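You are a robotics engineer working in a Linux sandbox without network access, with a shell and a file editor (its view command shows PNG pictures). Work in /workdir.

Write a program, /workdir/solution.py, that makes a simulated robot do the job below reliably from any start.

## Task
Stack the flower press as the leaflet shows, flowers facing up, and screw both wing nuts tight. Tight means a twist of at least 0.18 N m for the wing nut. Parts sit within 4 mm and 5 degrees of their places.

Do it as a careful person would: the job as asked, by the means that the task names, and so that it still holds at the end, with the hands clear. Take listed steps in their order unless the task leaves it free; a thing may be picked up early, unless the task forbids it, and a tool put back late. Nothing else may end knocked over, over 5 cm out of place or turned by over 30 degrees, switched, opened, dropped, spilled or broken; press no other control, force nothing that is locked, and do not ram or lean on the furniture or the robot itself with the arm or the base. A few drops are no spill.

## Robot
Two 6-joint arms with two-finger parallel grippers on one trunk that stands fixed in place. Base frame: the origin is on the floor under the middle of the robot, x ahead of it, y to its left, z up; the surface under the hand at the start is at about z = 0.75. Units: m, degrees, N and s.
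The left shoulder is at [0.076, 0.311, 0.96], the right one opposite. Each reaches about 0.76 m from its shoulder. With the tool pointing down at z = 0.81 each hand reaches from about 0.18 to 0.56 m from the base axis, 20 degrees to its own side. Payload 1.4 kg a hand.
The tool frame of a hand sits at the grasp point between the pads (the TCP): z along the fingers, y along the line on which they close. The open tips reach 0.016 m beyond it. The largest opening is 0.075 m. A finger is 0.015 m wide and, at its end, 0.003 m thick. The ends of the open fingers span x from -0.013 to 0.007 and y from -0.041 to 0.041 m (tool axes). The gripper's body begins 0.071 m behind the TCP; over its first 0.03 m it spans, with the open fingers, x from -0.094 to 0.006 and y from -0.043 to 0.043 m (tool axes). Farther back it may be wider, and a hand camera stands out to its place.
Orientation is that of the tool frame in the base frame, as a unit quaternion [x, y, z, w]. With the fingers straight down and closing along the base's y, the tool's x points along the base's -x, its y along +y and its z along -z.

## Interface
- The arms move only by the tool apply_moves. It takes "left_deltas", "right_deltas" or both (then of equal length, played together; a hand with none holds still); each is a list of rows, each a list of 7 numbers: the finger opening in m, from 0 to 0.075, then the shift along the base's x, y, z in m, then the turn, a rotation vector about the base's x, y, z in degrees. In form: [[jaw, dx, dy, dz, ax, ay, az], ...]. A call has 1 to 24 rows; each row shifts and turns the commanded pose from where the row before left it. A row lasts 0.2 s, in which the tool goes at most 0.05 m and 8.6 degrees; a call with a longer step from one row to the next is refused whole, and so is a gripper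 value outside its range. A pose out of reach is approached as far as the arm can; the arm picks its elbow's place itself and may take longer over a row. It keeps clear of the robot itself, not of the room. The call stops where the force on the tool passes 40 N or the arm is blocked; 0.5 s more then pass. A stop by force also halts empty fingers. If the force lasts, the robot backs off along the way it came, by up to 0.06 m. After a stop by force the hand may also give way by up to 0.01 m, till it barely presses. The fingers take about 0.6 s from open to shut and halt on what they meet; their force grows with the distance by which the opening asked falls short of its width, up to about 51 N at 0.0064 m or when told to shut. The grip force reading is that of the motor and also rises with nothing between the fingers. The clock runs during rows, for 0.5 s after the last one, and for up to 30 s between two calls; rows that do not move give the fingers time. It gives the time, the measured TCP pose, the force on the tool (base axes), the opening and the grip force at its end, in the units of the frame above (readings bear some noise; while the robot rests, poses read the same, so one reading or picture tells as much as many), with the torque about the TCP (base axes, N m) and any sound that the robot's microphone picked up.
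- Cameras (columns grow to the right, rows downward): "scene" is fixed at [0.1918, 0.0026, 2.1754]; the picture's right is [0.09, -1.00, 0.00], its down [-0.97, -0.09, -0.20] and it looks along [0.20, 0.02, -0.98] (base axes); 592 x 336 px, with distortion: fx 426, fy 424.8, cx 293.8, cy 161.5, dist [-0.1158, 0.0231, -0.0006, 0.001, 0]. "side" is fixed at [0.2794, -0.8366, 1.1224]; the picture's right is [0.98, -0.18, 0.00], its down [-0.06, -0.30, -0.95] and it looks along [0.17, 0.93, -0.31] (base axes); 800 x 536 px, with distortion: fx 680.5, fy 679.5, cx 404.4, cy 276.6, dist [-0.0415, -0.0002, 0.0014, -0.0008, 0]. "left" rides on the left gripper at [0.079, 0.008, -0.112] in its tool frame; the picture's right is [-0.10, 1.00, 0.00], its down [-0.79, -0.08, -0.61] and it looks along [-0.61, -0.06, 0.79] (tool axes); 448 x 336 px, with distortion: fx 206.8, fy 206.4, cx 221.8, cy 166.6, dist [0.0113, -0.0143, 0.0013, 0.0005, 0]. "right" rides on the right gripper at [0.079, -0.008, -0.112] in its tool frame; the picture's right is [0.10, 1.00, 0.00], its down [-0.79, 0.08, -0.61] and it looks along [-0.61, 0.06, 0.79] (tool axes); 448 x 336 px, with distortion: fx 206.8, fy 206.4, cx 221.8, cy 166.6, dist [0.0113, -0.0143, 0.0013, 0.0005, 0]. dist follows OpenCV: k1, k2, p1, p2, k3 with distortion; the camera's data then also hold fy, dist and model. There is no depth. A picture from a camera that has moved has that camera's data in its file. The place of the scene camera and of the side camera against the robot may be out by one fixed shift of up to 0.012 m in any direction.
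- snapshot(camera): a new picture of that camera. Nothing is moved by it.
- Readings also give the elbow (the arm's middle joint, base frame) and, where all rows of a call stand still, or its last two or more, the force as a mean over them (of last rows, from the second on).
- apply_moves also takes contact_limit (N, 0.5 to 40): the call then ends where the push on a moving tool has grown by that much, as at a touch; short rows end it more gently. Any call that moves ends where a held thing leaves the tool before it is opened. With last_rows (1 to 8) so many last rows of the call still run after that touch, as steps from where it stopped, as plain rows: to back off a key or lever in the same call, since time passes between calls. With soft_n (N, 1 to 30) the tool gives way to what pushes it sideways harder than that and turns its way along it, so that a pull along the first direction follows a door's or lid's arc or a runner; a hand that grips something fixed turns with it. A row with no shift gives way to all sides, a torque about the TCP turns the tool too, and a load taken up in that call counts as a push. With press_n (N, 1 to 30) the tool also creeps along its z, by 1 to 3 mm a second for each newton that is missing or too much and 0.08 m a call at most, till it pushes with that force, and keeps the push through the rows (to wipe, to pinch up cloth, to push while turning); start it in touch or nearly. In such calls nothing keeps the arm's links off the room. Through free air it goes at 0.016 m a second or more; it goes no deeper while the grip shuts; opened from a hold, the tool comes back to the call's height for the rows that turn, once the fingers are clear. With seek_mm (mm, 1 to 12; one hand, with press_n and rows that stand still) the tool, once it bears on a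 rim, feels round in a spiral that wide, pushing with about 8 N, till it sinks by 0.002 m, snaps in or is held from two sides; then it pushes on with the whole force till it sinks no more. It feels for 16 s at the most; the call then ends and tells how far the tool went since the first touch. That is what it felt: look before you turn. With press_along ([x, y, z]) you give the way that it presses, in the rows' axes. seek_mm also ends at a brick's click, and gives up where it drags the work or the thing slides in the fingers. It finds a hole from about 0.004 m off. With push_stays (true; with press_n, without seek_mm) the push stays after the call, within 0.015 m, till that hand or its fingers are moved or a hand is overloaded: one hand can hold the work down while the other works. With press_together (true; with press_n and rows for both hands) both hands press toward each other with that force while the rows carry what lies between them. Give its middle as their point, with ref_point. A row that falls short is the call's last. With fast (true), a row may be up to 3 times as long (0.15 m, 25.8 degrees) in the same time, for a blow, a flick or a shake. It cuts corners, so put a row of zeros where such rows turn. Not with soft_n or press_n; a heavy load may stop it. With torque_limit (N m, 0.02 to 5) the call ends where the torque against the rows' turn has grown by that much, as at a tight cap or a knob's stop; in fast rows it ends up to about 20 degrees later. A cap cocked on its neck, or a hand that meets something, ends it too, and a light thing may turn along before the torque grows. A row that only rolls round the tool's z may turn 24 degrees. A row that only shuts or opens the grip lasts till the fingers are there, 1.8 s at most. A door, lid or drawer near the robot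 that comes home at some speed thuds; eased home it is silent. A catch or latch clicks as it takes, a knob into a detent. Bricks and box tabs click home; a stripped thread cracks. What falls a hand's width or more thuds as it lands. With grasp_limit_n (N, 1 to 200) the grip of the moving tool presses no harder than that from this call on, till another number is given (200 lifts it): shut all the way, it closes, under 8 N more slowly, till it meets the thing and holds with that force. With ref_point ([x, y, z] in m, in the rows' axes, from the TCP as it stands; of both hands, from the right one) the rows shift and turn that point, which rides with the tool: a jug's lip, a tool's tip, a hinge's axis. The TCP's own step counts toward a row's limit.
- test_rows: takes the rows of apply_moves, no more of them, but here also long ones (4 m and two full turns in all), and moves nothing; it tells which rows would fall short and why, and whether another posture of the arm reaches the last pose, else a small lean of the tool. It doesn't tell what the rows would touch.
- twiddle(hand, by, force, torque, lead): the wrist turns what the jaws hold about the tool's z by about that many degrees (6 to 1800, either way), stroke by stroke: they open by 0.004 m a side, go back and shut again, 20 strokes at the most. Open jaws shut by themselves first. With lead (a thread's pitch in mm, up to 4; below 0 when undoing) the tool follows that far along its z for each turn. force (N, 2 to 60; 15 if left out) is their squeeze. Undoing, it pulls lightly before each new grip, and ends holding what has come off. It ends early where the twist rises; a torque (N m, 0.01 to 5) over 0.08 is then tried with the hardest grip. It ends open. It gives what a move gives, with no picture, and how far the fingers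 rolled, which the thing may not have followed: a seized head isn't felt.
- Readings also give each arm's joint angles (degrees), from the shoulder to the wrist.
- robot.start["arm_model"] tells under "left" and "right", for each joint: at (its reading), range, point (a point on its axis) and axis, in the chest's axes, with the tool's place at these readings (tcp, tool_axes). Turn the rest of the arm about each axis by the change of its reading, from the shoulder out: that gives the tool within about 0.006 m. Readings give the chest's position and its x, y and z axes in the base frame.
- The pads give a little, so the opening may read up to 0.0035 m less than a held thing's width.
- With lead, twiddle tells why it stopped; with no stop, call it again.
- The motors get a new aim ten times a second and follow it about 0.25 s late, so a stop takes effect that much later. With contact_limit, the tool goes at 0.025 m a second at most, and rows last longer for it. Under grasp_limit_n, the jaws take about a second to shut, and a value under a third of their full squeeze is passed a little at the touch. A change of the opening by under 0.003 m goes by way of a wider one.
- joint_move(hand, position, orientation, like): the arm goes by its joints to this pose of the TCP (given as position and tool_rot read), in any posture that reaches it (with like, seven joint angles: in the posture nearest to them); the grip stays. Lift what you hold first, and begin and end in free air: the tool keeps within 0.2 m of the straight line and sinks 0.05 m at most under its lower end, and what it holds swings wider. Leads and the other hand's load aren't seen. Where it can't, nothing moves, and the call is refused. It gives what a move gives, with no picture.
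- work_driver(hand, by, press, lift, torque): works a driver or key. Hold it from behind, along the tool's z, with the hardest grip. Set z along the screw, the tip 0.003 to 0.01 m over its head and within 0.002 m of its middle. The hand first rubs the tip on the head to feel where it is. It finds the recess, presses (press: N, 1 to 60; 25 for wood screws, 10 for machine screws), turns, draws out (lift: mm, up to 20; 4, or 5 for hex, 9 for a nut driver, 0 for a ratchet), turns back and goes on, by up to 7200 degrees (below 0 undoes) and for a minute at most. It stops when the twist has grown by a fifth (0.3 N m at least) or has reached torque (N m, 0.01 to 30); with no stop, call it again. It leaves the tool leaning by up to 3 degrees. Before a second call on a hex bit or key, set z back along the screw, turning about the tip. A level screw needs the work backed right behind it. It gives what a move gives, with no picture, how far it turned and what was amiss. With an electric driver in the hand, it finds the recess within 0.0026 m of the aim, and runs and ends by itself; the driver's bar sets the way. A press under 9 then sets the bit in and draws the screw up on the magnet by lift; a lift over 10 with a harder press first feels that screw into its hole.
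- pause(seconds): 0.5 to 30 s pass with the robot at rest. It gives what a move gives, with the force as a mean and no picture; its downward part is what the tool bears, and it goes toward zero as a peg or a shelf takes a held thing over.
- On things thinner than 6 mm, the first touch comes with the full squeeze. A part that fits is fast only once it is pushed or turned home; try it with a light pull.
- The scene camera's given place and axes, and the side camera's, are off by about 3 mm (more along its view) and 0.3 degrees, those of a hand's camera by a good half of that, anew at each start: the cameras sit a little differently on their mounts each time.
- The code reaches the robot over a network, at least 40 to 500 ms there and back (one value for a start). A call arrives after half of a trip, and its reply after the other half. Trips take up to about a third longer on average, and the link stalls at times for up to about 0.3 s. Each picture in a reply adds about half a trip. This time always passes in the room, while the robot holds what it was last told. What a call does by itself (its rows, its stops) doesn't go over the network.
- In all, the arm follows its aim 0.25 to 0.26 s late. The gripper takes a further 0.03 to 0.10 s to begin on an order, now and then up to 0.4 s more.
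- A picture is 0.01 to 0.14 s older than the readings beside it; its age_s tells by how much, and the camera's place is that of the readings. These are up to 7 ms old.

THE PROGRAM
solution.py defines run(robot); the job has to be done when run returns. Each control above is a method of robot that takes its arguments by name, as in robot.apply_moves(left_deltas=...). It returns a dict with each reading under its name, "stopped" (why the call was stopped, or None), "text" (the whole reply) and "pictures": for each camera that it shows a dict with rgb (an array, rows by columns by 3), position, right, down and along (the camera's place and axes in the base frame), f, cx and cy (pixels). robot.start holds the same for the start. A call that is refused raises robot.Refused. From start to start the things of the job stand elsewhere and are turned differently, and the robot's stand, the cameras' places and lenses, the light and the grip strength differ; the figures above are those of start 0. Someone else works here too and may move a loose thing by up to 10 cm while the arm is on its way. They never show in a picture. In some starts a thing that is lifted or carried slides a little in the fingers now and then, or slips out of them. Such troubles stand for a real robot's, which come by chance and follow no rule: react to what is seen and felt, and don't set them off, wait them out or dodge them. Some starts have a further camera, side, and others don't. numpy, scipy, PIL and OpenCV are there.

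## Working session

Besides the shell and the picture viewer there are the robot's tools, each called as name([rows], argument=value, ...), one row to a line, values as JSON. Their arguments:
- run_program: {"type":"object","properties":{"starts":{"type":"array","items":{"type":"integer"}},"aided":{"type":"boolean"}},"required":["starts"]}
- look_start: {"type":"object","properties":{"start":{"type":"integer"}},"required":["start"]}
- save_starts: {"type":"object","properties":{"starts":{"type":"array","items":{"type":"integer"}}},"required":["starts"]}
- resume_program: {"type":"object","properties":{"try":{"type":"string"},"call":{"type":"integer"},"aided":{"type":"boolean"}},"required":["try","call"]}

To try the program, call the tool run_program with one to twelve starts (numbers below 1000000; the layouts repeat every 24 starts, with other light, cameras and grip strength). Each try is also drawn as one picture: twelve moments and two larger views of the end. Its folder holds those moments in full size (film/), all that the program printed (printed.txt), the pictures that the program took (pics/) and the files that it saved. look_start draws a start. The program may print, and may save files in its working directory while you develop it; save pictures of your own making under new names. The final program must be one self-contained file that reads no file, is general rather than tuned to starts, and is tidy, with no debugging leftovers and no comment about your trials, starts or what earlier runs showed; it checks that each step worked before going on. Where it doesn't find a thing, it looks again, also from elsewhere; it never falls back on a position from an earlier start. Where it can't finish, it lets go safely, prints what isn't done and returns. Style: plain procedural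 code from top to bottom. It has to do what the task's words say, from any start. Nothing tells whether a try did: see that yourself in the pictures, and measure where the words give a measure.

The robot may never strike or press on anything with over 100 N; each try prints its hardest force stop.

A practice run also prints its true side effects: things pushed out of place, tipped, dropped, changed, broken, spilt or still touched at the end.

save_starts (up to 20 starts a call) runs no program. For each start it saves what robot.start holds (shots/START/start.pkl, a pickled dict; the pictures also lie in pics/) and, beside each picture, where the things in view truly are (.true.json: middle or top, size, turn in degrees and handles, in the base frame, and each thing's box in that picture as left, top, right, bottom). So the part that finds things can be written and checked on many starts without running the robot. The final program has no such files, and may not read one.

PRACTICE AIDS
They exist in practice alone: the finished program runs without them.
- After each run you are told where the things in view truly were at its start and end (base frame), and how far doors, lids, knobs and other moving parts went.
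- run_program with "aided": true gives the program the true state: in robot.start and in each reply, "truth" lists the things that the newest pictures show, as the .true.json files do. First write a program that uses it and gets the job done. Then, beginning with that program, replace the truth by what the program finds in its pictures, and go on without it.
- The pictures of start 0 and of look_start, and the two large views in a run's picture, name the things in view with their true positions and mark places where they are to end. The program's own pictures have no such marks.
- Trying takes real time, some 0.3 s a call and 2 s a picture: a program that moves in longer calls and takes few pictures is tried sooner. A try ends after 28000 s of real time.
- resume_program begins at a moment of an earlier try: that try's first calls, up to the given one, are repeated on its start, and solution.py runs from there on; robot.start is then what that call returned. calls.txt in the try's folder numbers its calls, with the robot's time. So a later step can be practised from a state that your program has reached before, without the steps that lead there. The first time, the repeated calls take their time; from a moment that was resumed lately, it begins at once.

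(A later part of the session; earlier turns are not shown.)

View /workdir/view/a.png

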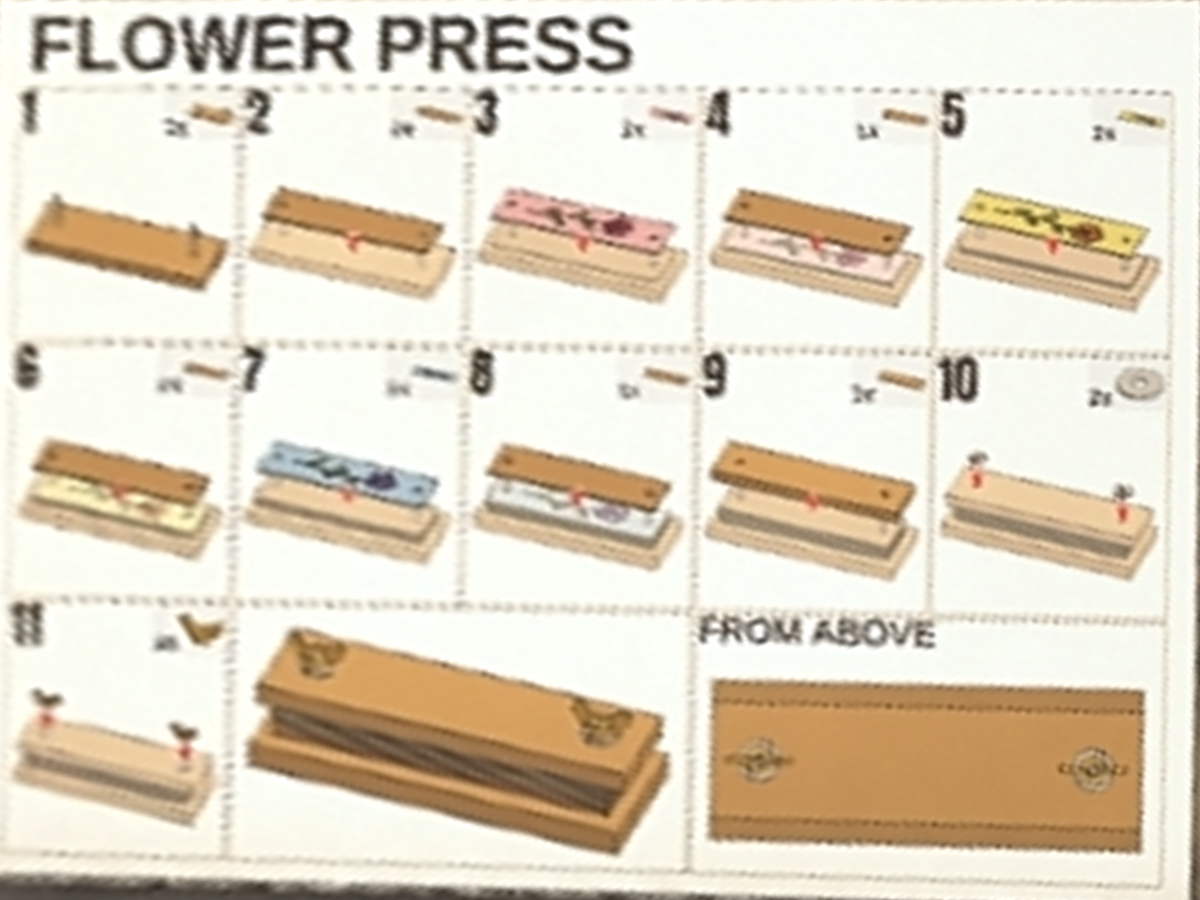

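View /workdir/view/b.png

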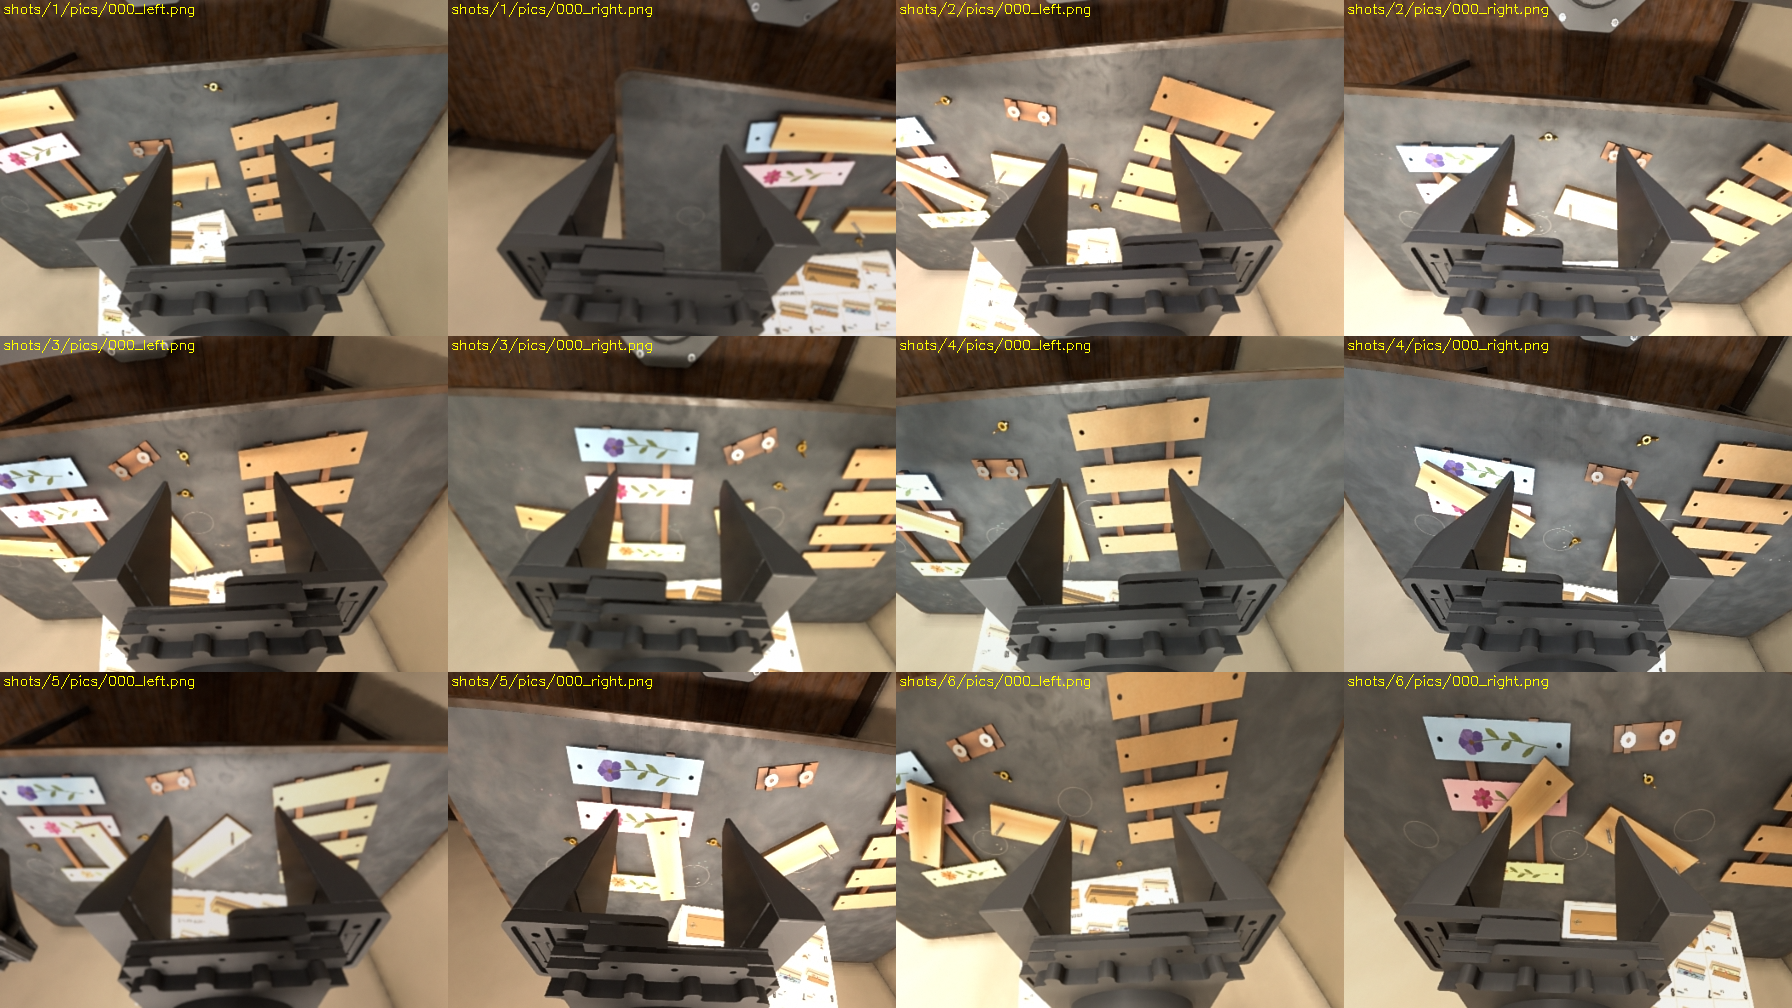

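```bash
cd /workdir; cat > tools/kin.py <<'EOF'
import numpy as np, pickle, json, glob
from scipy.spatial.transform import Rotation as Rot
def load(s): return pickle.load(open(f'/workdir/shots/{s}/start.pkl','rb'))
def truth(s):
    th={}
    for ss in (s%24,s%24+24):
        for f in glob.glob(f'/workdir/shots/{ss}/pics/*.true.json'):
            for t in json.load(open(f))['things']:
                th[(t['name'],tuple(t['centre']))]=t
    return list(th.values())
def fk(m,q):
    R=np.eye(3); p=np.zeros(3); pts=[];axs=[]
    for i in range(7):
        a=np.array(m['axis'][i],float); c=np.array(m['point'][i])
        pts.append(R@c+p); axs.append(R@a)
        if np.linalg.norm(a)<.5: continue
        Ri=Rot.from_rotvec(a/np.linalg.norm(a)*np.radians(q[i]-m['at'][i])).as_matrix()
        p=p+R@(c-Ri@c); R=R@Ri
    return R@np.array(m['tcp'])+p+[0,0,.96], R@np.array(m['tool_axes']).T, np.array(pts), np.array(axs)
EOF
python3 - <<'EOF'
import sys; sys.path.insert(0,'tools')
from kin import *
np.set_printoptions(precision=4,suppress=True,linewidth=150)
for s in (0,1,5):
  d=load(s)
  for h in ('left','right'):
    m=d['arm_model'][h]
    p,R,pts,axs=fk(m,[0,0,0,0,0,90,0])
    if s==0: print(h,p,'\n',R,'\n',pts,'\n',axs)
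    else: print(h,p, d['chest position'])
    print(d[h+'_position'],d[h+'_tool_rot'], fk(m,d[h+'_joint angles'])[0])
for s in range(24):
    T=truth(s)
    def dist(t): 
        c=np.array(t['centre'][:2]); return min(np.linalg.norm(c-[.06,.3]),np.linalg.norm(c-[.06,-.3]))
    o=''
    for n in ('corrugated spacer','blue flower blotter','pink flower blotter','yellow flower blotter','press board','press base','washer','wing nut'):
        o+=n[:3] if n[0]!='p' or n[1]=='i' else n[6:10]
        o+=' '+' '.join('%.2f'%x for x in sorted(dist(t) for t in T if t['name']==n))+' | '
    b=[t for t in T if t['name']=='press base'][0]
    u=np.array([np.cos(np.radians(b['yaw'])),np.sin(np.radians(b['yaw'])),0])
    o+='bolts %.2f %.2f'%tuple(sorted(dist({'centre':np.array(b['centre'])+k*.085*u}) for k in(-1,1)))
    print(s,o)
EOF
```

```text
left [0.064  0.3    1.7093] 
 [[ 1.      0.     -0.0001]
 [-0.0001  1.      0.    ]
 [ 0.     -0.      1.    ]] 
 [[ 0.06    0.3    -0.0409]
 [ 0.08    0.3     0.    ]
 [ 0.08    0.3     0.    ]
 [ 0.08    0.2999  0.264 ]
 [ 0.02    0.3     0.509 ]
 [-0.0195  0.3001  0.583 ]
 [ 0.02    0.3     0.6183]] 
 [[ 0.      0.     -1.    ]
 [ 0.      1.      0.    ]
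 [ 0.      0.      0.    ]
 [ 0.      1.      0.    ]
 [ 0.      1.      0.    ]
 [-1.      0.     -0.0001]
 [ 0.0001 -0.     -1.    ]]
[0.2579, 0.4721, 0.9678] [-0.001, 1.0, 0.005, -0.004] [0.2579 0.4717 0.9677]
right [ 0.064  -0.3     1.7093] 
 [[ 1.      0.0001 -0.0001]
 [-0.0002  1.      0.    ]
 [ 0.0001 -0.      1.    ]] 
 [[ 0.06   -0.3    -0.0409]
 [ 0.08   -0.3    -0.    ]
 [ 0.08   -0.3    -0.    ]
 [ 0.08   -0.3     0.264 ]
 [ 0.02   -0.2999  0.509 ]
 [-0.0195 -0.2999  0.5829]
 [ 0.02   -0.3     0.6183]] 
 [[ 0.      0.      1.    ]
 [ 0.0001  1.      0.    ]
 [ 0.      0.      0.    ]
 [ 0.0001  1.     -0.    ]
 [ 0.0001  1.      0.    ]
 [ 1.     -0.0001  0.0001]
 [-0.0001  0.      1.    ]]
[0.3124, -0.1184, 0.9945] [-0.001, 1.0, 0.003, 0.002] [ 0.3125 -0.1181  0.9945]
left [0.064  0.3    1.7092] [-0.0001, -0.0, 0.96]
[0.297, 0.2587, 1.0161] [0.001, 1.0, -0.004, -0.002] [0.297  0.259  1.0162]
right [ 0.0641 -0.2999  1.7093] [-0.0001, -0.0, 0.96]
[0.2936, -0.4138, 0.9657] [0.001, 1.0, -0.005, 0.001] [ 0.2937 -0.4136  0.9653]
left [0.0641 0.3    1.7093] [-0.0001, -0.0002, 0.9599]
[0.2584, 0.0826, 1.0073] [0.001, 1.0, 0.007, -0.003] [0.2587 0.0824 1.0075]
right [ 0.0639 -0.3     1.7093] [-0.0001, -0.0002, 0.9599]
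[0.3353, -0.2107, 0.9686] [0.0, 1.0, -0.002, 0.003] [ 0.3356 -0.2105  0.9688]
0 cor 0.34 0.42 0.51 0.59 | blu 0.36 | pin 0.44 | yel 0.60 | boar 0.47 | base 0.59 | was 0.39 0.41 | win 0.42 0.46 | bolts 0.51 0.67
1 cor 0.37 0.46 0.55 0.63 | blu 0.33 | pin 0.41 | yel 0.58 | boar 0.34 | base 0.52 | was 0.43 0.46 | win 0.28 0.61 | bolts 0.49 0.57
2 cor 0.35 0.43 0.51 0.59 | blu 0.36 | pin 0.44 | yel 0.62 | boar 0.49 | base 0.55 | was 0.41 0.43 | win 0.36 0.61 | bolts 0.52 0.54
3 cor 0.31 0.39 0.47 0.56 | blu 0.37 | pin 0.44 | yel 0.59 | boar 0.46 | base 0.50 | was 0.28 0.32 | win 0.26 0.34 | bolts 0.43 0.57
4 cor 0.30 0.39 0.47 0.56 | blu 0.39 | pin 0.47 | yel 0.65 | boar 0.45 | base 0.56 | was 0.45 0.46 | win 0.40 0.59 | bolts 0.49 0.64
5 cor 0.31 0.40 0.48 0.57 | blu 0.31 | pin 0.40 | yel 0.57 | boar 0.51 | base 0.55 | was 0.39 0.42 | win 0.47 0.48 | bolts 0.47 0.61
6 cor 0.21 0.30 0.38 0.47 | blu 0.28 | pin 0.36 | yel 0.53 | boar 0.40 | base 0.49 | was 0.36 0.37 | win 0.40 0.57 | bolts 0.48 0.50
7 cor 0.36 0.44 0.53 0.61 | blu 0.28 | pin 0.37 | yel 0.55 | boar 0.53 | base 0.58 | was 0.37 0.41 | win 0.32 0.33 | bolts 0.50 0.64
8 cor 0.35 0.44 0.52 0.61 | blu 0.43 | pin 0.52 | yel 0.70 | boar 0.44 | base 0.61 | was 0.39 0.43 | win 0.51 0.74 | bolts 0.57 0.60
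9 cor 0.26 0.34 0.43 0.51 | blu 0.28 | pin 0.36 | yel 0.53 | boar 0.58 | base 0.48 | was 0.35 0.39 | win 0.30 0.61 | bolts 0.40 0.52
10 cor 0.33 0.41 0.50 0.59 | blu 0.37 | pin 0.45 | yel 0.61 | boar 0.42 | base 0.56 | was 0.31 0.32 | win 0.43 0.47 | bolts 0.55 0.58
11 cor 0.35 0.43 0.51 0.60 | blu 0.32 | pin 0.41 | yel 0.58 | boar 0.47 | base 0.52 | was 0.33 0.37 | win 0.43 0.61 | bolts 0.49 0.50
12 cor 0.33 0.41 0.50 0.58 | blu 0.31 | pin 0.40 | yel 0.57 | boar 0.55 | base 0.53 | was 0.39 0.42 | win 0.58 0.68 | bolts 0.48 0.54
13 cor 0.39 0.47 0.56 0.64 | blu 0.47 | pin 0.55 | yel 0.72 | boar 0.48 | base 0.64 | was 0.46 0.47 | win 0.46 0.50 | bolts 0.61 0.62
14 cor 0.40 0.49 0.57 0.66 | blu 0.41 | pin 0.49 | yel 0.66 | boar 0.45 | base 0.58 | was 0.44 0.45 | win 0.37 0.60 | bolts 0.49 0.66
15 cor 0.34 0.42 0.50 0.58 | blu 0.33 | pin 0.41 | yel 0.59 | boar 0.52 | base 0.57 | was 0.42 0.45 | win 0.39 0.65 | bolts 0.49 0.65
16 cor 0.32 0.39 0.47 0.56 | blu 0.38 | pin 0.46 | yel 0.63 | boar 0.59 | base 0.50 | was 0.30 0.34 | win 0.38 0.43 | bolts 0.51 0.51
17 cor 0.22 0.30 0.39 0.48 | blu 0.21 | pin 0.29 | yel 0.47 | boar 0.42 | base 0.46 | was 0.29 0.34 | win 0.31 0.54 | bolts 0.37 0.52
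18 cor 0.25 0.33 0.42 0.51 | blu 0.26 | pin 0.34 | yel 0.50 | boar 0.45 | base 0.56 | was 0.23 0.26 | win 0.29 0.38 | bolts 0.51 0.60
19 cor 0.27 0.36 0.45 0.53 | blu 0.26 | pin 0.34 | yel 0.52 | boar 0.46 | base 0.50 | was 0.35 0.40 | win 0.29 0.35 | bolts 0.43 0.58
20 cor 0.40 0.47 0.54 0.62 | blu 0.34 | pin 0.42 | yel 0.59 | boar 0.54 | base 0.60 | was 0.38 0.40 | win 0.41 0.43 | bolts 0.51 0.68
21 cor 0.31 0.40 0.49 0.57 | blu 0.40 | pin 0.49 | yel 0.66 | boar 0.46 | base 0.57 | was 0.38 0.42 | win 0.38 0.58 | bolts 0.50 0.65
22 cor 0.38 0.46 0.54 0.62 | blu 0.30 | pin 0.39 | yel 0.56 | boar 0.57 | base 0.46 | was 0.40 0.43 | win 0.37 | bolts 0.43 0.50
23 cor 0.35 0.42 0.49 0.57 | blu 0.36 | pin 0.43 | yel 0.59 | boar 0.53 | base 0.51 | was 0.29 0.34 | win 0.33 0.37 | bolts 0.45 0.58
```

```bash
cd /workdir; cat > solution.py <<'EOF'
import numpy as np, time, os, sys, pickle
from scipy.spatial.transform import Rotation as Rot
def show(tag,r,h):
    print(tag,'t',r['t'],r[h+'_position'],r[h+'_tool_rot'],r[h+'_wrist_force'],r[h+'_width'],r[h+'_joint angles'],r['stopped'],list(r.get('pictures',{})))
def run(robot):
    print(os.getcwd(), os.listdir('.'), sys.version, os.path.exists('/workdir/tools'), os.cpu_count())
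    print([k for k in dir(robot) if not k.startswith('_')])
    print(robot.start.keys())
    h='left'
    show('start',robot.start,h)
    t0=time.time()
    r=robot.apply_moves(left_deltas=[[.075,0,0,0,0,0,0]]*2); show('zero',r,h); print(r['text'], r.keys(), time.time()-t0)
    for k in range(3):
        t0=time.time(); r=robot.apply_moves(left_deltas=[[.075,0,0,0,0,0,0]]*2); show('zero',r,h); print(time.time()-t0)
    r=robot.apply_moves(left_deltas=[[.075,.025,-.025,-.01,0,0,0]]*4); show('mv',r,h)
    r=robot.pause(seconds=1); show('pause',r,h); print(r['text'])
    for k in range(3):
        r=robot.apply_moves(left_deltas=[[.075,0,0,0,0,0,0]]*2); show('zero',r,h)
    for k in range(8):
        r=robot.apply_moves(left_deltas=[[.075,0.001,0,0,0,0,0]]); show('x+1',r,h)
    for k in range(8):
        r=robot.apply_moves(left_deltas=[[.075,-0.001,0,0,0,0,0]]); show('x-1',r,h)
    for k in range(8):
        r=robot.apply_moves(left_deltas=[[.075,0,0.001,0,0,0,0]]); show('y+1',r,h)
    for k in range(8):
        r=robot.apply_moves(left_deltas=[[.075,0,-0.001,0,0,0,0]]); show('y-1',r,h)
    t0=time.time(); r=robot.snapshot(camera='left'); print(r['text'], r.keys(), {k:v for k,v in r['pictures']['left'].items() if k!='rgb'}, time.time()-t0)
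    t0=time.time(); r=robot.snapshot(camera='scene'); print(time.time()-t0)
    r=robot.test_rows(left_deltas=[[.075,0.1,0,-0.1,0,0,0],[.075,0.1,0,0,0,0,0],[.075,0.1,0,0,0,-30,0]]); print(r)
EOF
```

```text
(no output)
```

run_program(starts=[0], aided=true)

```text
start 0: the program ran to its end; ended at 36 s after 44 calls; force stops 0; side effects: none; picture: runs/003_start0/film.png
truly, at the start (base frame, m): press base middle [0.591, -0.039, 0.778], turned -177.0 degrees; corrugated spacer middle [0.397, 0.338, 0.763], turned -104.0 degrees; pink flower blotter middle [0.49, -0.226, 0.778], turned -106.0 degrees; corrugated spacer middle [0.481, 0.317, 0.763], turned -104.0 degrees; yellow flower blotter middle [0.657, -0.275, 0.763], turned -105.0 degrees; corrugated spacer middle [0.566, 0.296, 0.763], turned -104.0 degrees; blue flower blotter middle [0.406, -0.203, 0.778], turned -105.0 degrees; corrugated spacer middle [0.65, 0.274, 0.763], turned -104.0 degrees; press board middle [0.508, -0.157, 0.766], turned -10.0 degrees; washer middle [0.384, 0.085, 0.764], turned -101.0 degrees; washer middle [0.374, 0.034, 0.764], turned -101.0 degrees; wing nut middle [0.46, 0.082, 0.758], turned 106.0 degrees; wing nut middle [0.392, -0.039, 0.758], turned -59.0 degrees; washer rest middle [0.379, 0.06, 0.756], turned -101.0 degrees; drying rest middle [0.531, -0.24, 0.756], turned -105.0 degrees; drying rest middle [0.524, 0.306, 0.756], turned -104.0 degrees
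truly, at the end (base frame, m): press base middle [0.591, -0.039, 0.778], turned -177.0 degrees; corrugated spacer middle [0.397, 0.338, 0.763], turned -104.0 degrees; pink flower blotter middle [0.49, -0.226, 0.778], turned -106.0 degrees; corrugated spacer middle [0.481, 0.317, 0.763], turned -104.0 degrees; yellow flower blotter middle [0.657, -0.275, 0.763], turned -105.0 degrees; corrugated spacer middle [0.566, 0.296, 0.763], turned -104.0 degrees; blue flower blotter middle [0.406, -0.203, 0.778], turned -105.0 degrees; corrugated spacer middle [0.65, 0.274, 0.763], turned -104.0 degrees; press board middle [0.508, -0.157, 0.766], turned -10.0 degrees; washer middle [0.384, 0.085, 0.764], turned -101.0 degrees; washer middle [0.374, 0.034, 0.764], turned -101.0 degrees; wing nut middle [0.46, 0.082, 0.758], turned 106.0 degrees; wing nut middle [0.392, -0.039, 0.758], turned -59.0 degrees; drying rest middle [0.524, 0.306, 0.756], turned -104.0 degrees; washer rest middle [0.379, 0.06, 0.756], turned -101.0 degrees; drying rest middle [0.531, -0.24, 0.756], turned -105.0 degrees
'row 2, 3 (row 2: joint 4 at its end (1 is at the shoulder); short by 0.021 m and 0.0 degrees; another posture of the arm reaches the last pose)', 'truth': [{'name': 'press base', 'centre': [0.591, -0.039, 0.778], 'size': [0.22, 0.08, 0.055], 'yaw': -177.0, 'tilt': 0, 'foot_top_z': [0.75, 0.805]}, {'name': 'corrugated spacer', 'centre': [0.397, 0.338, 0.763], 'size': [0.2, 0.056, 0.003], 'yaw': -104.0, 'tilt': 0, 'foot_top_z': [0.762, 0.765]}, {'name': 'pink flower blotter', 'centre': [0.49, -0.226, 0.778], 'size': [0.2, 0.056, 0.002], 'yaw': -106.0, 'tilt': 15, 'foot_top_z': [0.751, 0.804]}, {'name': 'corrugated spacer', 'centre': [0.481, 0.317, 0.763], 'size': [0.2, 0.056, 0.003], 'yaw':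 -104.0, 'tilt': 0, 'foot_top_z': [0.762, 0.765]}, {'name': 'yellow flower blotter', 'centre': [0.657, -0.275, 0.763], 'size': [0.2, 0.056, 0.002], 'yaw': -105.0, 'tilt': 0, 'foot_top_z': [0.762, 0.764]}, {'name': 'corrugated spacer', 'centre': [0.566, 0.296, 0.763], 'size': [0.2, 0.056, 0.003], 'yaw': -104.0, 'tilt': 0, 'foot_top_z': [0.762, 0.765]}, {'name': 'blue flower blotter', 'centre': [0.406, -0.203, 0.778], 'size': [0.2, 0.056, 0.002], 'yaw': -105.0, 'tilt': 15, 'foot_top_z': [0.751, 0.804]}, {'name': 'corrugated spacer', 'centre': [0.65, 0.274, 0.763], 'size': [0.2, 0.056, 0.003], 'yaw': -104.0, 'tilt': 0, 'foot_top_z': [0.762, 0.765]}, {'name': 'press board', 'centre': [0.508, -0.157, 0.766], 'size': [0.22, 0.058, 0.012], 'yaw': -10.0, 'tilt': 15, 'foot_top_z': [0.75, 0.782]}, {'name': 'washer', 'centre': [0.384, 0.085, 0.764], 'size': [0.02, 0.02, 0.002], 'yaw': -101.0, 'tilt': 0, 'foot_top_z': [0.763, 0.765]}, {'name': 'washer', 'centre': [0.374, 0.034, 0.764], 'size': [0.02, 0.02, 0.002], 'yaw': -101.0, 'tilt': 0, 'foot_top_z': [0.763, 0.765]}, {'name': 'wing nut', 'centre': [0.46, 0.082, 0.758], 'size': [0.033, 0.014, 0.017], 'yaw': 106.0, 'tilt': 0, 'foot_top_z': [0.75, 0.767]}, {'name': 'wing nut', 'centre': [0.392, -0.039, 0.758], 'size': [0.033, 0.014, 0.017], 'yaw': -59.0, 'tilt': 0, 'foot_top_z': [0.75, 0.767]}, {'name': 'drying rest', 'centre': [0.524, 0.306, 0.756], 'size': [0.114, 0.324, 0.012], 'yaw': -104.0, 'tilt': 0, 'foot_top_z': [0.75, 0.762]}, {'name': 'washer rest', 'centre': [0.379, 0.06, 0.756], 'size': [0.09, 0.036, 0.013], 'yaw': -101.0, 'tilt': 0, 'foot_top_z': [0.75, 0.763]}, {'name': 'drying rest', 'centre': [0.531, -0.24, 0.756], 'size': [0.114, 0.324, 0.012], 'yaw': -105.0, 'tilt': 0, 'foot_top_z': [0.75, 0.762]}], 'pictures': {}}
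```

```bash
cd /workdir; ls runs/003_start0 runs/003_start0/pics | head -40; cut -c1-330 runs/003_start0/printed.txt | grep -v "^truth" | head -120; head -5 runs/003_start0/calls.txt
```

```text
runs/003_start0:
calls.txt
film
film.png
pics
printed.txt
solution.py

runs/003_start0/pics:
000_left.json
000_left.png
000_right.json
000_right.png
000_scene.json
000_scene.png
000_side.json
000_side.png
048_left.json
048_left.png
049_scene.json
049_scene.png
/workdir/runs/003_start0 ['.link', 'solution.py', 'printed.txt', 'pics'] 3.13.15 (main, Aug  5 2026, 12:25:43) [GCC 15.3.0] True 2
['Refused', 'start']
dict_keys(['stopped', 'text', 't', 'left_position', 'left_tool_rot', 'left_wrist_force', 'left_moment', 'left_width', 'left_gripper_force', 'left_joint angles', 'left_elbow', 'right_position', 'right_tool_rot', 'right_wrist_force', 'right_moment', 'right_width', 'right_gripper_force', 'right_joint angles', 'right_elbow', 'chest 
start t 0.0 [0.2579, 0.4721, 0.9678] [-0.001, 1.0, 0.005, -0.004] [0.9, -0.2, 0.6] 0.0747 [-35.0, 5.4, 0.0, 101.8, 72.8, 90.7, -34.9] None ['scene', 'right', 'left', 'side']
zero t 1.0 [0.2579, 0.4721, 0.9678] [-0.001, 1.0, 0.005, -0.004] [-0.4, 0.3, -0.7] 0.0747 [-35.0, 5.4, 0.0, 101.8, 72.8, 90.7, -34.9] None []
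t: 1.0
left_position: [0.2579, 0.4721, 0.9678]
left_tool_rot: [-0.001, 1.0, 0.005, -0.004]
left_wrist_force: [-0.4, 0.3, -0.7]
left_mean force: [0.02, 0.03, -0.24]
left_moment: [0.03, 0.01, -0.01]
left_width: 0.0747
left_gripper_force: 0.0
left_joint angles: [-35.0, 5.4, 0.0, 101.8, 72.8, 90.7, -34.9]
left_elbow: [0.0953, 0.3283, 1.2234]
right_position: [0.3124, -0.1183, 0.9945]
right_tool_rot: [-0.001, 1.0, 0.003, 0.002]
right_wrist_force: [-0.8, -0.6, -0.4]
right_mean force: [-0.04, 0.09, -0.31]
right_moment: [0.01, 0.03, 0.03]
right_width: 0.0751
right_gripper_force: 0.1
right_joint angles: [31.4, 16.5, 0.0, 82.3, 80.8, 89.7, 31.3]
right_elbow: [0.1404, -0.2526, 1.2136]
left joints allow a turn about the tool's z of: [80.0, -160.0]
chest position: [-0.0002, -0.0001, 0.96]
chest axes: [[1.0, 0.0, 0.0], [0.0, 1.0, 0.0], [0.0, 0.0, 1.0]] dict_keys(['stopped', 'text', 't', 'left_position', 'left_tool_rot', 'left_wrist_force', 'left_mean force', 'left_moment', 'left_width', 'left_gripper_force', 'left_joint angles', 'left_elbow', 'right_position', 'right_tool_rot', 'right_wrist_force', 'right_mean for
zero t 2.0 [0.2579, 0.4721, 0.9678] [-0.001, 1.0, 0.005, -0.004] [-0.4, 0.3, -0.1] 0.0747 [-35.0, 5.4, 0.0, 101.8, 72.8, 90.7, -34.9] None []
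0.4244081974029541
zero t 3.0 [0.2579, 0.4721, 0.9678] [-0.001, 1.0, 0.005, -0.004] [-0.4, 0.4, 0.1] 0.0747 [-35.0, 5.4, 0.0, 101.8, 72.8, 90.7, -34.9] None []
0.4258134365081787
zero t 4.0 [0.2579, 0.4721, 0.9678] [-0.001, 1.0, 0.005, -0.004] [-0.1, -0.4, -1.3] 0.0747 [-35.0, 5.4, 0.0, 101.8, 72.8, 90.7, -34.9] None []
0.4103710651397705
mv t 5.4 [0.3562, 0.3709, 0.9288] [0.001, 1.0, 0.002, -0.003] [-3.6, -0.4, -0.1] 0.0747 [-11.6, 17.7, 0.0, 95.8, 66.9, 90.3, -11.7] None []
pause t 7.0 [0.3566, 0.3709, 0.9293] [0.001, 1.0, 0.002, -0.003] [-1.3, 0.1, -0.6] 0.0747 [-11.6, 17.7, 0.0, 95.7, 66.9, 90.3, -11.7] None []
t: 7.0
left_position: [0.3566, 0.3709, 0.9293]
left_tool_rot: [0.001, 1.0, 0.002, -0.003]
left_wrist_force: [-1.3, 0.1, -0.6]
left_mean force: [-1.92, -0.2, -0.42]
left_moment: [-0.06, 0.03, -0.01]
left_width: 0.0747
left_gripper_force: 0.1
left_joint angles: [-11.6, 17.7, 0.0, 95.7, 66.9, 90.3, -11.7]
left_elbow: [0.159, 0.3188, 1.2122]
right_position: [0.3124, -0.1183, 0.9945]
right_tool_rot: [-0.001, 1.0, 0.003, 0.002]
right_wrist_force: [0.4, 0.4, 0.3]
right_mean force: [-0.15, 0.25, 0.08]
right_moment: [0.0, 0.04, 0.0]
right_width: 0.0751
right_gripper_force: 0.0
right_joint angles: [31.4, 16.5, 0.0, 82.3, 80.8, 89.7, 31.3]
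right_elbow: [0.1404, -0.2526, 1.2136]
chest position: [-0.0002, -0.0001, 0.96]
chest axes: [[1.0, 0.0, 0.0], [0.0, 1.0, 0.0], [0.0, 0.0, 1.0]]
zero t 8.0 [0.3567, 0.3709, 0.9293] [0.001, 1.0, 0.002, -0.003] [-1.4, -0.2, -0.5] 0.0747 [-11.6, 17.7, 0.0, 95.7, 66.9, 90.3, -11.7] None []
zero t 9.0 [0.3568, 0.3709, 0.9294] [0.001, 1.0, 0.002, -0.003] [-1.9, -0.7, -0.5] 0.0747 [-11.6, 17.7, 0.0, 95.7, 66.9, 90.3, -11.7] None []
zero t 10.0 [0.3568, 0.3709, 0.9294] [0.001, 1.0, 0.002, -0.003] [-0.9, -1.0, 0.0] 0.0747 [-11.6, 17.7, 0.0, 95.6, 66.9, 90.3, -11.7] None []
x+1 t 10.8 [0.3581, 0.3706, 0.9294] [0.002, 1.0, 0.002, -0.003] [-6.1, -0.6, -2.0] 0.0747 [-11.5, 18.0, 0.0, 95.3, 67.0, 90.3, -11.7] None []
x+1 t 11.6 [0.3592, 0.3712, 0.9284] [0.001, 1.0, 0.002, -0.003] [-1.9, -0.7, -1.2] 0.0747 [-11.6, 18.2, 0.0, 95.1, 66.9, 90.3, -11.7] None []
x+1 t 12.4 [0.3597, 0.3713, 0.9282] [0.001, 1.0, 0.002, -0.003] [-1.6, 0.6, -0.8] 0.0747 [-11.6, 18.4, 0.0, 95.0, 66.9, 90.3, -11.7] None []
x+1 t 13.2 [0.3608, 0.3716, 0.9286] [0.001, 1.0, 0.002, -0.002] [-0.6, 0.1, -0.7] 0.0747 [-11.6, 18.6, 0.0, 94.7, 66.9, 90.3, -11.7] None []
x+1 t 14.2 [0.3617, 0.3718, 0.928] [0.0, 1.0, 0.002, -0.003] [-5.9, -1.3, -2.3] 0.0747 [-11.6, 18.9, 0.0, 94.4, 67.0, 90.3, -11.6] None []
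x+1 t 15.0 [0.3632, 0.3717, 0.9284] [0.0, 1.0, 0.002, -0.002] [-0.5, 0.1, -0.5] 0.0747 [-11.5, 19.1, 0.0, 94.1, 66.9, 90.3, -11.5] None []
x+1 t 15.8 [0.3651, 0.372, 0.9285] [0.0, 1.0, 0.002, -0.001] [-2.4, -0.6, -0.9] 0.0747 [-11.5, 19.4, 0.0, 93.6, 67.0, 90.3, -11.5] None []
x+1 t 16.6 [0.365, 0.3728, 0.9283] [-0.001, 1.0, 0.002, -0.002] [-0.7, 0.7, -2.7] 0.0747 [-11.6, 19.5, 0.0, 93.5, 67.2, 90.3, -11.5] None []
x-1 t 17.4 [0.3656, 0.3721, 0.928] [0.0, 1.0, 0.002, -0.001] [0.0, 0.1, -0.6] 0.0747 [-11.5, 19.5, 0.0, 93.5, 67.0, 90.3, -11.5] None []
x-1 t 18.2 [0.3654, 0.3719, 0.9279] [-0.001, 1.0, 0.002, -0.001] [1.1, -0.4, 0.6] 0.0747 [-11.5, 19.5, 0.0, 93.6, 67.0, 90.3, -11.4] None []
x-1 t 19.0 [0.3645, 0.3718, 0.9273] [-0.001, 1.0, 0.002, -0.003] [1.1, 0.2, 0.2] 0.0747 [-11.5, 19.5, 0.0, 93.7, 67.0, 90.3, -11.4] None []
x-1 t 19.9 [0.3624, 0.3712, 0.9261] [-0.001, 1.0, 0.002, -0.004] [3.2, 0.7, 0.5] 0.0747 [-11.5, 19.3, 0.0, 94.3, 66.9, 90.3, -11.4] None []
x-1 t 20.7 [0.3617, 0.3714, 0.9267] [-0.001, 1.0, 0.002, -0.004] [1.6, 0.8, -0.9] 0.0747 [-11.5, 19.1, 0.0, 94.4, 67.0, 90.3, -11.4] None []
x-1 t 21.5 [0.3605, 0.3714, 0.9272] [-0.002, 1.0, 0.002, -0.005] [6.0, 1.3, 0.8] 0.0747 [-11.6, 18.9, 0.0, 94.6, 67.0, 90.3, -11.5] None []
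x-1 t 22.3 [0.3595, 0.371, 0.9263] [-0.001, 1.0, 0.001, -0.006] [3.6, 0.3, 0.8] 0.0747 [-11.5, 18.8, 0.0, 95.0, 66.8, 90.3, -11.4] None []
x-1 t 23.1 [0.3586, 0.3707, 0.927] [-0.001, 1.0, 0.002, -0.005] [2.2, 0.2, 0.4] 0.0747 [-11.5, 18.5, 0.0, 95.2, 66.9, 90.3, -11.4] None []
y+1 t 23.9 [0.3586, 0.3712, 0.9269] [-0.002, 1.0, 0.002, -0.005] [1.8, 0.8, 0.2] 0.0747 [-11.6, 18.5, 0.0, 95.2, 66.9, 90.3, -11.5] None []
y+1 t 24.7 [0.3586, 0.3718, 0.9269] [-0.002, 1.0, 0.002, -0.005] [0.3, 1.2, -0.2] 0.0747 [-11.7, 18.5, 0.0, 95.2, 66.9, 90.3, -11.6] None []
y+1 t 25.5 [0.3581, 0.3731, 0.9269] [-0.002, 1.0, 0.002, -0.005] [3.7, -0.1, 1.4] 0.0747 [-11.9, 18.5, 0.0, 95.2, 66.9, 90.3, -11.8] None []
y+1 t 26.3 [0.3582, 0.3739, 0.927] [-0.002, 1.0, 0.002, -0.005] [0.5, 0.0, -0.5] 0.0747 [-12.1, 18.5, 0.0, 95.2, 66.9, 90.3, -11.9] None []
y+1 t 27.1 [0.3578, 0.3746, 0.9269] [-0.002, 1.0, 0.002, -0.005] [0.0, -0.6, 0.5] 0.0747 [-12.2, 18.5, 0.0, 95.2, 66.9, 90.3, -12.0] None []
y+1 t 27.9 [0.3577, 0.3761, 0.9271] [-0.002, 1.0, 0.002, -0.005] [3.2, -0.2, 0.6] 0.0747 [-12.4, 18.5, 0.0, 95.2, 66.8, 90.3, -12.2] None []
y+1 t 28.7 [0.3572, 0.3769, 0.927] [-0.002, 1.0, 0.002, -0.005] [0.2, 0.1, -1.0] 0.0747 [-12.6, 18.5, 0.0, 95.2, 66.9, 90.3, -12.3] None []
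y+1 t 29.5 [0.3571, 0.3779, 0.927] [-0.002, 1.0, 0.002, -0.005] [-0.9, -0.5, -0.8] 0.0747 [-12.7, 18.5, 0.0, 95.2, 66.9, 90.3, -12.5] None []
y-1 t 30.3 [0.3573, 0.3774, 0.927] [-0.002, 1.0, 0.002, -0.005] [0.1, 0.8, -1.4] 0.0747 [-12.7, 18.5, 0.0, 95.2, 66.9, 90.3, -12.5] None []
y-1 t 31.1 [0.3572, 0.3775, 0.927] [-0.002, 1.0, 0.002, -0.005] [-0.2, -1.3, 0.6] 0.0747 [-12.6, 18.5, 0.0, 95.2, 66.9, 90.3, -12.5] None []
y-1 t 32.0 [0.3576, 0.3767, 0.9269] [-0.001, 1.0, 0.002, -0.005] [0.0, 0.8, 0.8] 0.0747 [-12.5, 18.5, 0.0, 95.2, 66.9, 90.3, -12.4] None []
y-1 t 32.8 [0.3576, 0.3761, 0.9271] [-0.001, 1.0, 0.002, -0.005] [2.4, 1.3, 0.5] 0.0747 [-12.4, 18.5, 0.0, 95.2, 66.8, 90.3, -12.3] None []
y-1 t 33.6 [0.3578, 0.375, 0.927] [-0.001, 1.0, 0.002, -0.005] [1.6, 0.4, -0.2] 0.0747 [-12.2, 18.5, 0.0, 95.2, 66.9, 90.3, -12.2] None []
y-1 t 34.4 [0.3579, 0.3736, 0.9271] [0.0, 1.0, 0.002, -0.005] [1.5, 0.8, 0.0] 0.0747 [-12.0, 18.5, 0.0, 95.2, 66.9, 90.3, -12.0] None []
y-1 t 35.2 [0.3582, 0.3725, 0.9271] [0.0, 1.0, 0.002, -0.005] [2.0, 0.6, 0.2] 0.0747 [-11.8, 18.5, 0.0, 95.2, 66.9, 90.3, -11.8] None []
y-1 t 36.0 [0.3585, 0.3712, 0.9271] [0.0, 1.0, 0.002, -0.005] [1.1, 0.0, -0.4] 0.0747 [-11.6, 18.5, 0.0, 95.2, 66.9, 90.3, -11.6] None []
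taken dict_keys(['stopped', 'text', 'taken', 'truth', 'pictures']) {'position': array([0.2809, 0.3782, 1.0404]), 'right': array([0.0978, 0.9952, 0.0032]), 'down': array([ 0.7936, -0.0799,  0.6031]), 'along': array([ 0.6005, -0.0564, -0.7976]), 'f': 206.8, 'cx': 221.8, 'cy': 166.6, 'fy': 206.4, 'dist': array([ 0.0113, -0.0143,  0
0.7693140506744385
{'stopped': None, 'text': 'left hand would fall short: row 2, 3 (row 2: joint 4 at its end (1 is at the shoulder); short by 0.021 m and 0.0 degrees; another posture of the arm reaches the last pose)', 'left hand would fall short': 'row 2, 3 (row 2: joint 4 at its end (1 is at the shoulder); short by 0.021 m and 0.0 degrees; anot
1 1.0 s apply_moves
2 2.0 s apply_moves
3 3.0 s apply_moves
4 4.0 s apply_moves
5 5.4 s apply_moves
```

```bash
cd /workdir; cat > tools/lib0.py <<'EOF'
import numpy as np, pickle, os
from scipy.spatial.transform import Rotation as Rot
S={}
SIDE={'left':1,'right':-1}
def rv(v): return Rot.from_rotvec(v).as_matrix()
def Rz(a): return rv([0,0,np.radians(a)])
DOWN=np.diag([-1.,1,-1])
def tool(yaw,pitch=0,roll=0):
    # yaw: heading of the tool's -x; pitch>0 fingers point forward; roll about heading
    return Rz(yaw)@rv([np.radians(roll),0,0])@rv([0,-np.radians(pitch),0])@DOWN
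def ik(h,p,R):
    W=np.asarray(p)-R@[.044,0,.1663]-[.06,.3*SIDE[h],.96]
    az=np.arctan2(W[1],W[0]); L=Rz(-np.degrees(az))@R
    z=L[:,2]; phi=np.arctan2(z[0],z[2])%(2*np.pi); lat=np.arcsin(z[1])
    r=np.hypot(W[0],W[1])-.02-.074*np.sin(phi); v=W[2]-.074*np.cos(phi)
    d=np.hypot(r,v); l1,l2=.264,.25224
    c=(d*d-l1*l1-l2*l2)/(2*l1*l2); e=np.arccos(np.clip(c,-1,1))
    q2=np.arctan2(r,v)-np.arctan2(l2*np.sin(e),l1+l2*np.cos(e)); q4=e+np.radians(13.76)
    M=(rv([0,phi,0])@rv([-lat,0,0])).T@L
    q7=-np.arctan2(M[1,0],M[0,0])
    q=np.degrees([-SIDE[h]*az,q2,0,q4,phi-q2-q4,np.pi/2+SIDE[h]*lat,-SIDE[h]*q7*(1 if h=='right' else -1)])
    return q,l1+l2-d
def begin(robot):
    S['robot']=robot; S['r']=robot.start; S['log']=[]; S['w']={h:.075 for h in SIDE}
def pose(h):
    r=S['r']; return np.array(r[h+'_position']),Rot.from_quat(r[h+'_tool_rot']).as_matrix()
def show(tag,h):
    r=S['r']; print(tag,'t',r['t'],r[h+'_position'],r[h+'_tool_rot'],'F',r[h+'_wrist_force'],'M',r[h+'_moment'],'w',r[h+'_width'],r[h+'_gripper_force'],r[h+'_joint angles'],r['stopped'],r.get('sound',''))
def rows(h,dp,dr,w,step=.04,turn=8):
    n=max(1,int(np.ceil(max(np.linalg.norm(dp)/step,np.linalg.norm(dr)/turn))))
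    return [[w,*(np.asarray(dp)/n),*(np.asarray(dr)/n)]]*n
def play(h,rs,**k):
    for i in range(0,len(rs),24):
        S['r']=S['robot'].apply_moves(**{h+'_deltas':[[float(x) for x in r] for r in rs[i:i+24]]},**k)
        if S['r']['stopped']: break
    return S['r']['stopped']
def go(h,p,R=None,w=None,step=.04,turn=8,settle=0,**k):
    p0,R0=pose(h)
    if w is not None: S['w'][h]=w
    dr=Rot.from_matrix(R@R0.T).as_rotvec(degrees=True) if R is not None else np.zeros(3)
    return play(h,rows(h,np.asarray(p)-p0,dr,S['w'][h],step,turn)+[[S['w'][h],0,0,0,0,0,0]]*settle,**k)
def shift(h,d,dr=(0,0,0),w=None,step=.04,settle=0,**k):
    if w is not None: S['w'][h]=w
    return play(h,rows(h,d,dr,S['w'][h],step)+[[S['w'][h],0,0,0,0,0,0]]*settle,**k)
def snap(cam,tag=''):
    s=S['robot'].snapshot(camera=cam); pic=s['pictures'][cam]
    S['log'].append(dict(cam=cam,tag=tag,pic=pic,r={k:v for k,v in S['r'].items() if k not in('pictures','text')},truth=s.get('truth')))
    return pic
def save(): pickle.dump(S['log'],open('log.pkl','wb'))
EOF
python3 - <<'EOF'
import sys; sys.path.insert(0,'tools')
from kin import *
from lib0 import *
np.set_printoptions(precision=3,suppress=True,linewidth=150)
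d=load(0)
for h in ('left','right'):
    for q in ([10,30,0,70,50,110,40],[-30,60,0,40,60,70,-80]):
        p,R,_,_=fk(d['arm_model'][h],q); print(h,q,ik(h,p,R))
EOF
```

```text
left [10, 30, 0, 70, 50, 110, 40] (array([ 10.   ,  30.001,   0.   ,  69.999,  49.996, 110.001,  40.002]), np.float64(0.06089928566745417))
left [-30, 60, 0, 40, 60, 70, -80] (array([-29.996,  60.005,   0.   ,  39.976,  60.014,  70.004, -79.993]), np.float64(0.013444108668954624))
right [10, 30, 0, 70, 50, 110, 40] (array([  9.996,  29.989,   0.   ,  70.004,  50.003, 110.   , -39.996]), np.float64(0.06090969362772303))
right [-30, 60, 0, 40, 60, 70, -80] (array([-30.001,  59.967,   0.   ,  40.06 ,  59.969,  70.   ,  80.002]), np.float64(0.013530277942312985))
```

```bash
cd /workdir; sed -i "s/-SIDE\[h\]\*q7\*(1 if h=='right' else -1)/SIDE[h]*q7/" tools/lib0.py
cat > solution.py <<'EOF'
import sys; sys.path.insert(0,'/workdir/tools')
from lib0 import *
def ok(h,p,R):
    q,m=ik(h,p,R)
    return m>0.004 and abs(q[4])<86 and abs(q[6])<114 and q[3]<170
def run(robot):
    begin(robot)
    rng=np.random.default_rng(0)
    go('right',[.25,-.45,.98],tool(0))
    go('left',[.25,.45,.98],tool(0))
    snap('scene','clear')
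    for h in ('left','right'):
        s=SIDE[h]
        L=[(.40,.25,.92,0,0,0),(.45,.25,.85,0,0,0),(.45,.25,.85,-45,0,0),(.45,.25,.85,-90,0,0),(.45,.25,.85,-45,0,0),(.45,.25,.85,0,0,0),(.45,.25,.85,45,0,0),(.45,.25,.85,90,0,0),
           (.52,.25,.83,90,0,0),(.52,.25,.83,0,0,0),(.58,.25,.85,0,25,0),(.50,.25,.88,0,-10,0),(.45,.25,.88,0,-25,0),(.40,.2,.88,0,0,20),(.40,.3,.88,0,0,-20),(.35,.25,.83,0,0,0),(.33,.2,.9,0,0,0),
           (.40,.1,.86,0,0,0),(.45,.05,.86,0,0,0),(.42,.0,.86,-40,0,0),(.45,.05,.86,-90,0,0),(.45,.1,.86,30,0,0),(.5,.05,.86,-20,20,0),(.45,.25,.85,0,0,0),(.47,.25,.85,0,0,0),(.45,.25,.85,0,0,0),(.45,.27,.85,0,0,0),(.45,.25,.85,0,0,0),(.45,.23,.85,0,0,0),(.45,.25,.85,0,0,0)]
        for x,y,z,a,b,c in L:
            p=np.array([x,y*s,z]); R=tool(a*s,b,c*s)
            if not ok(h,p,R): print('skip',h,p,a,b,c,ik(h,p,R)); continue
            go(h,p,R,settle=2); show(str((x,y,z,a,b,c)),h); snap(h)
        go(h,[.25,.45*s,.98],tool(0))
    save()
EOF
```

```text
(no output)
```

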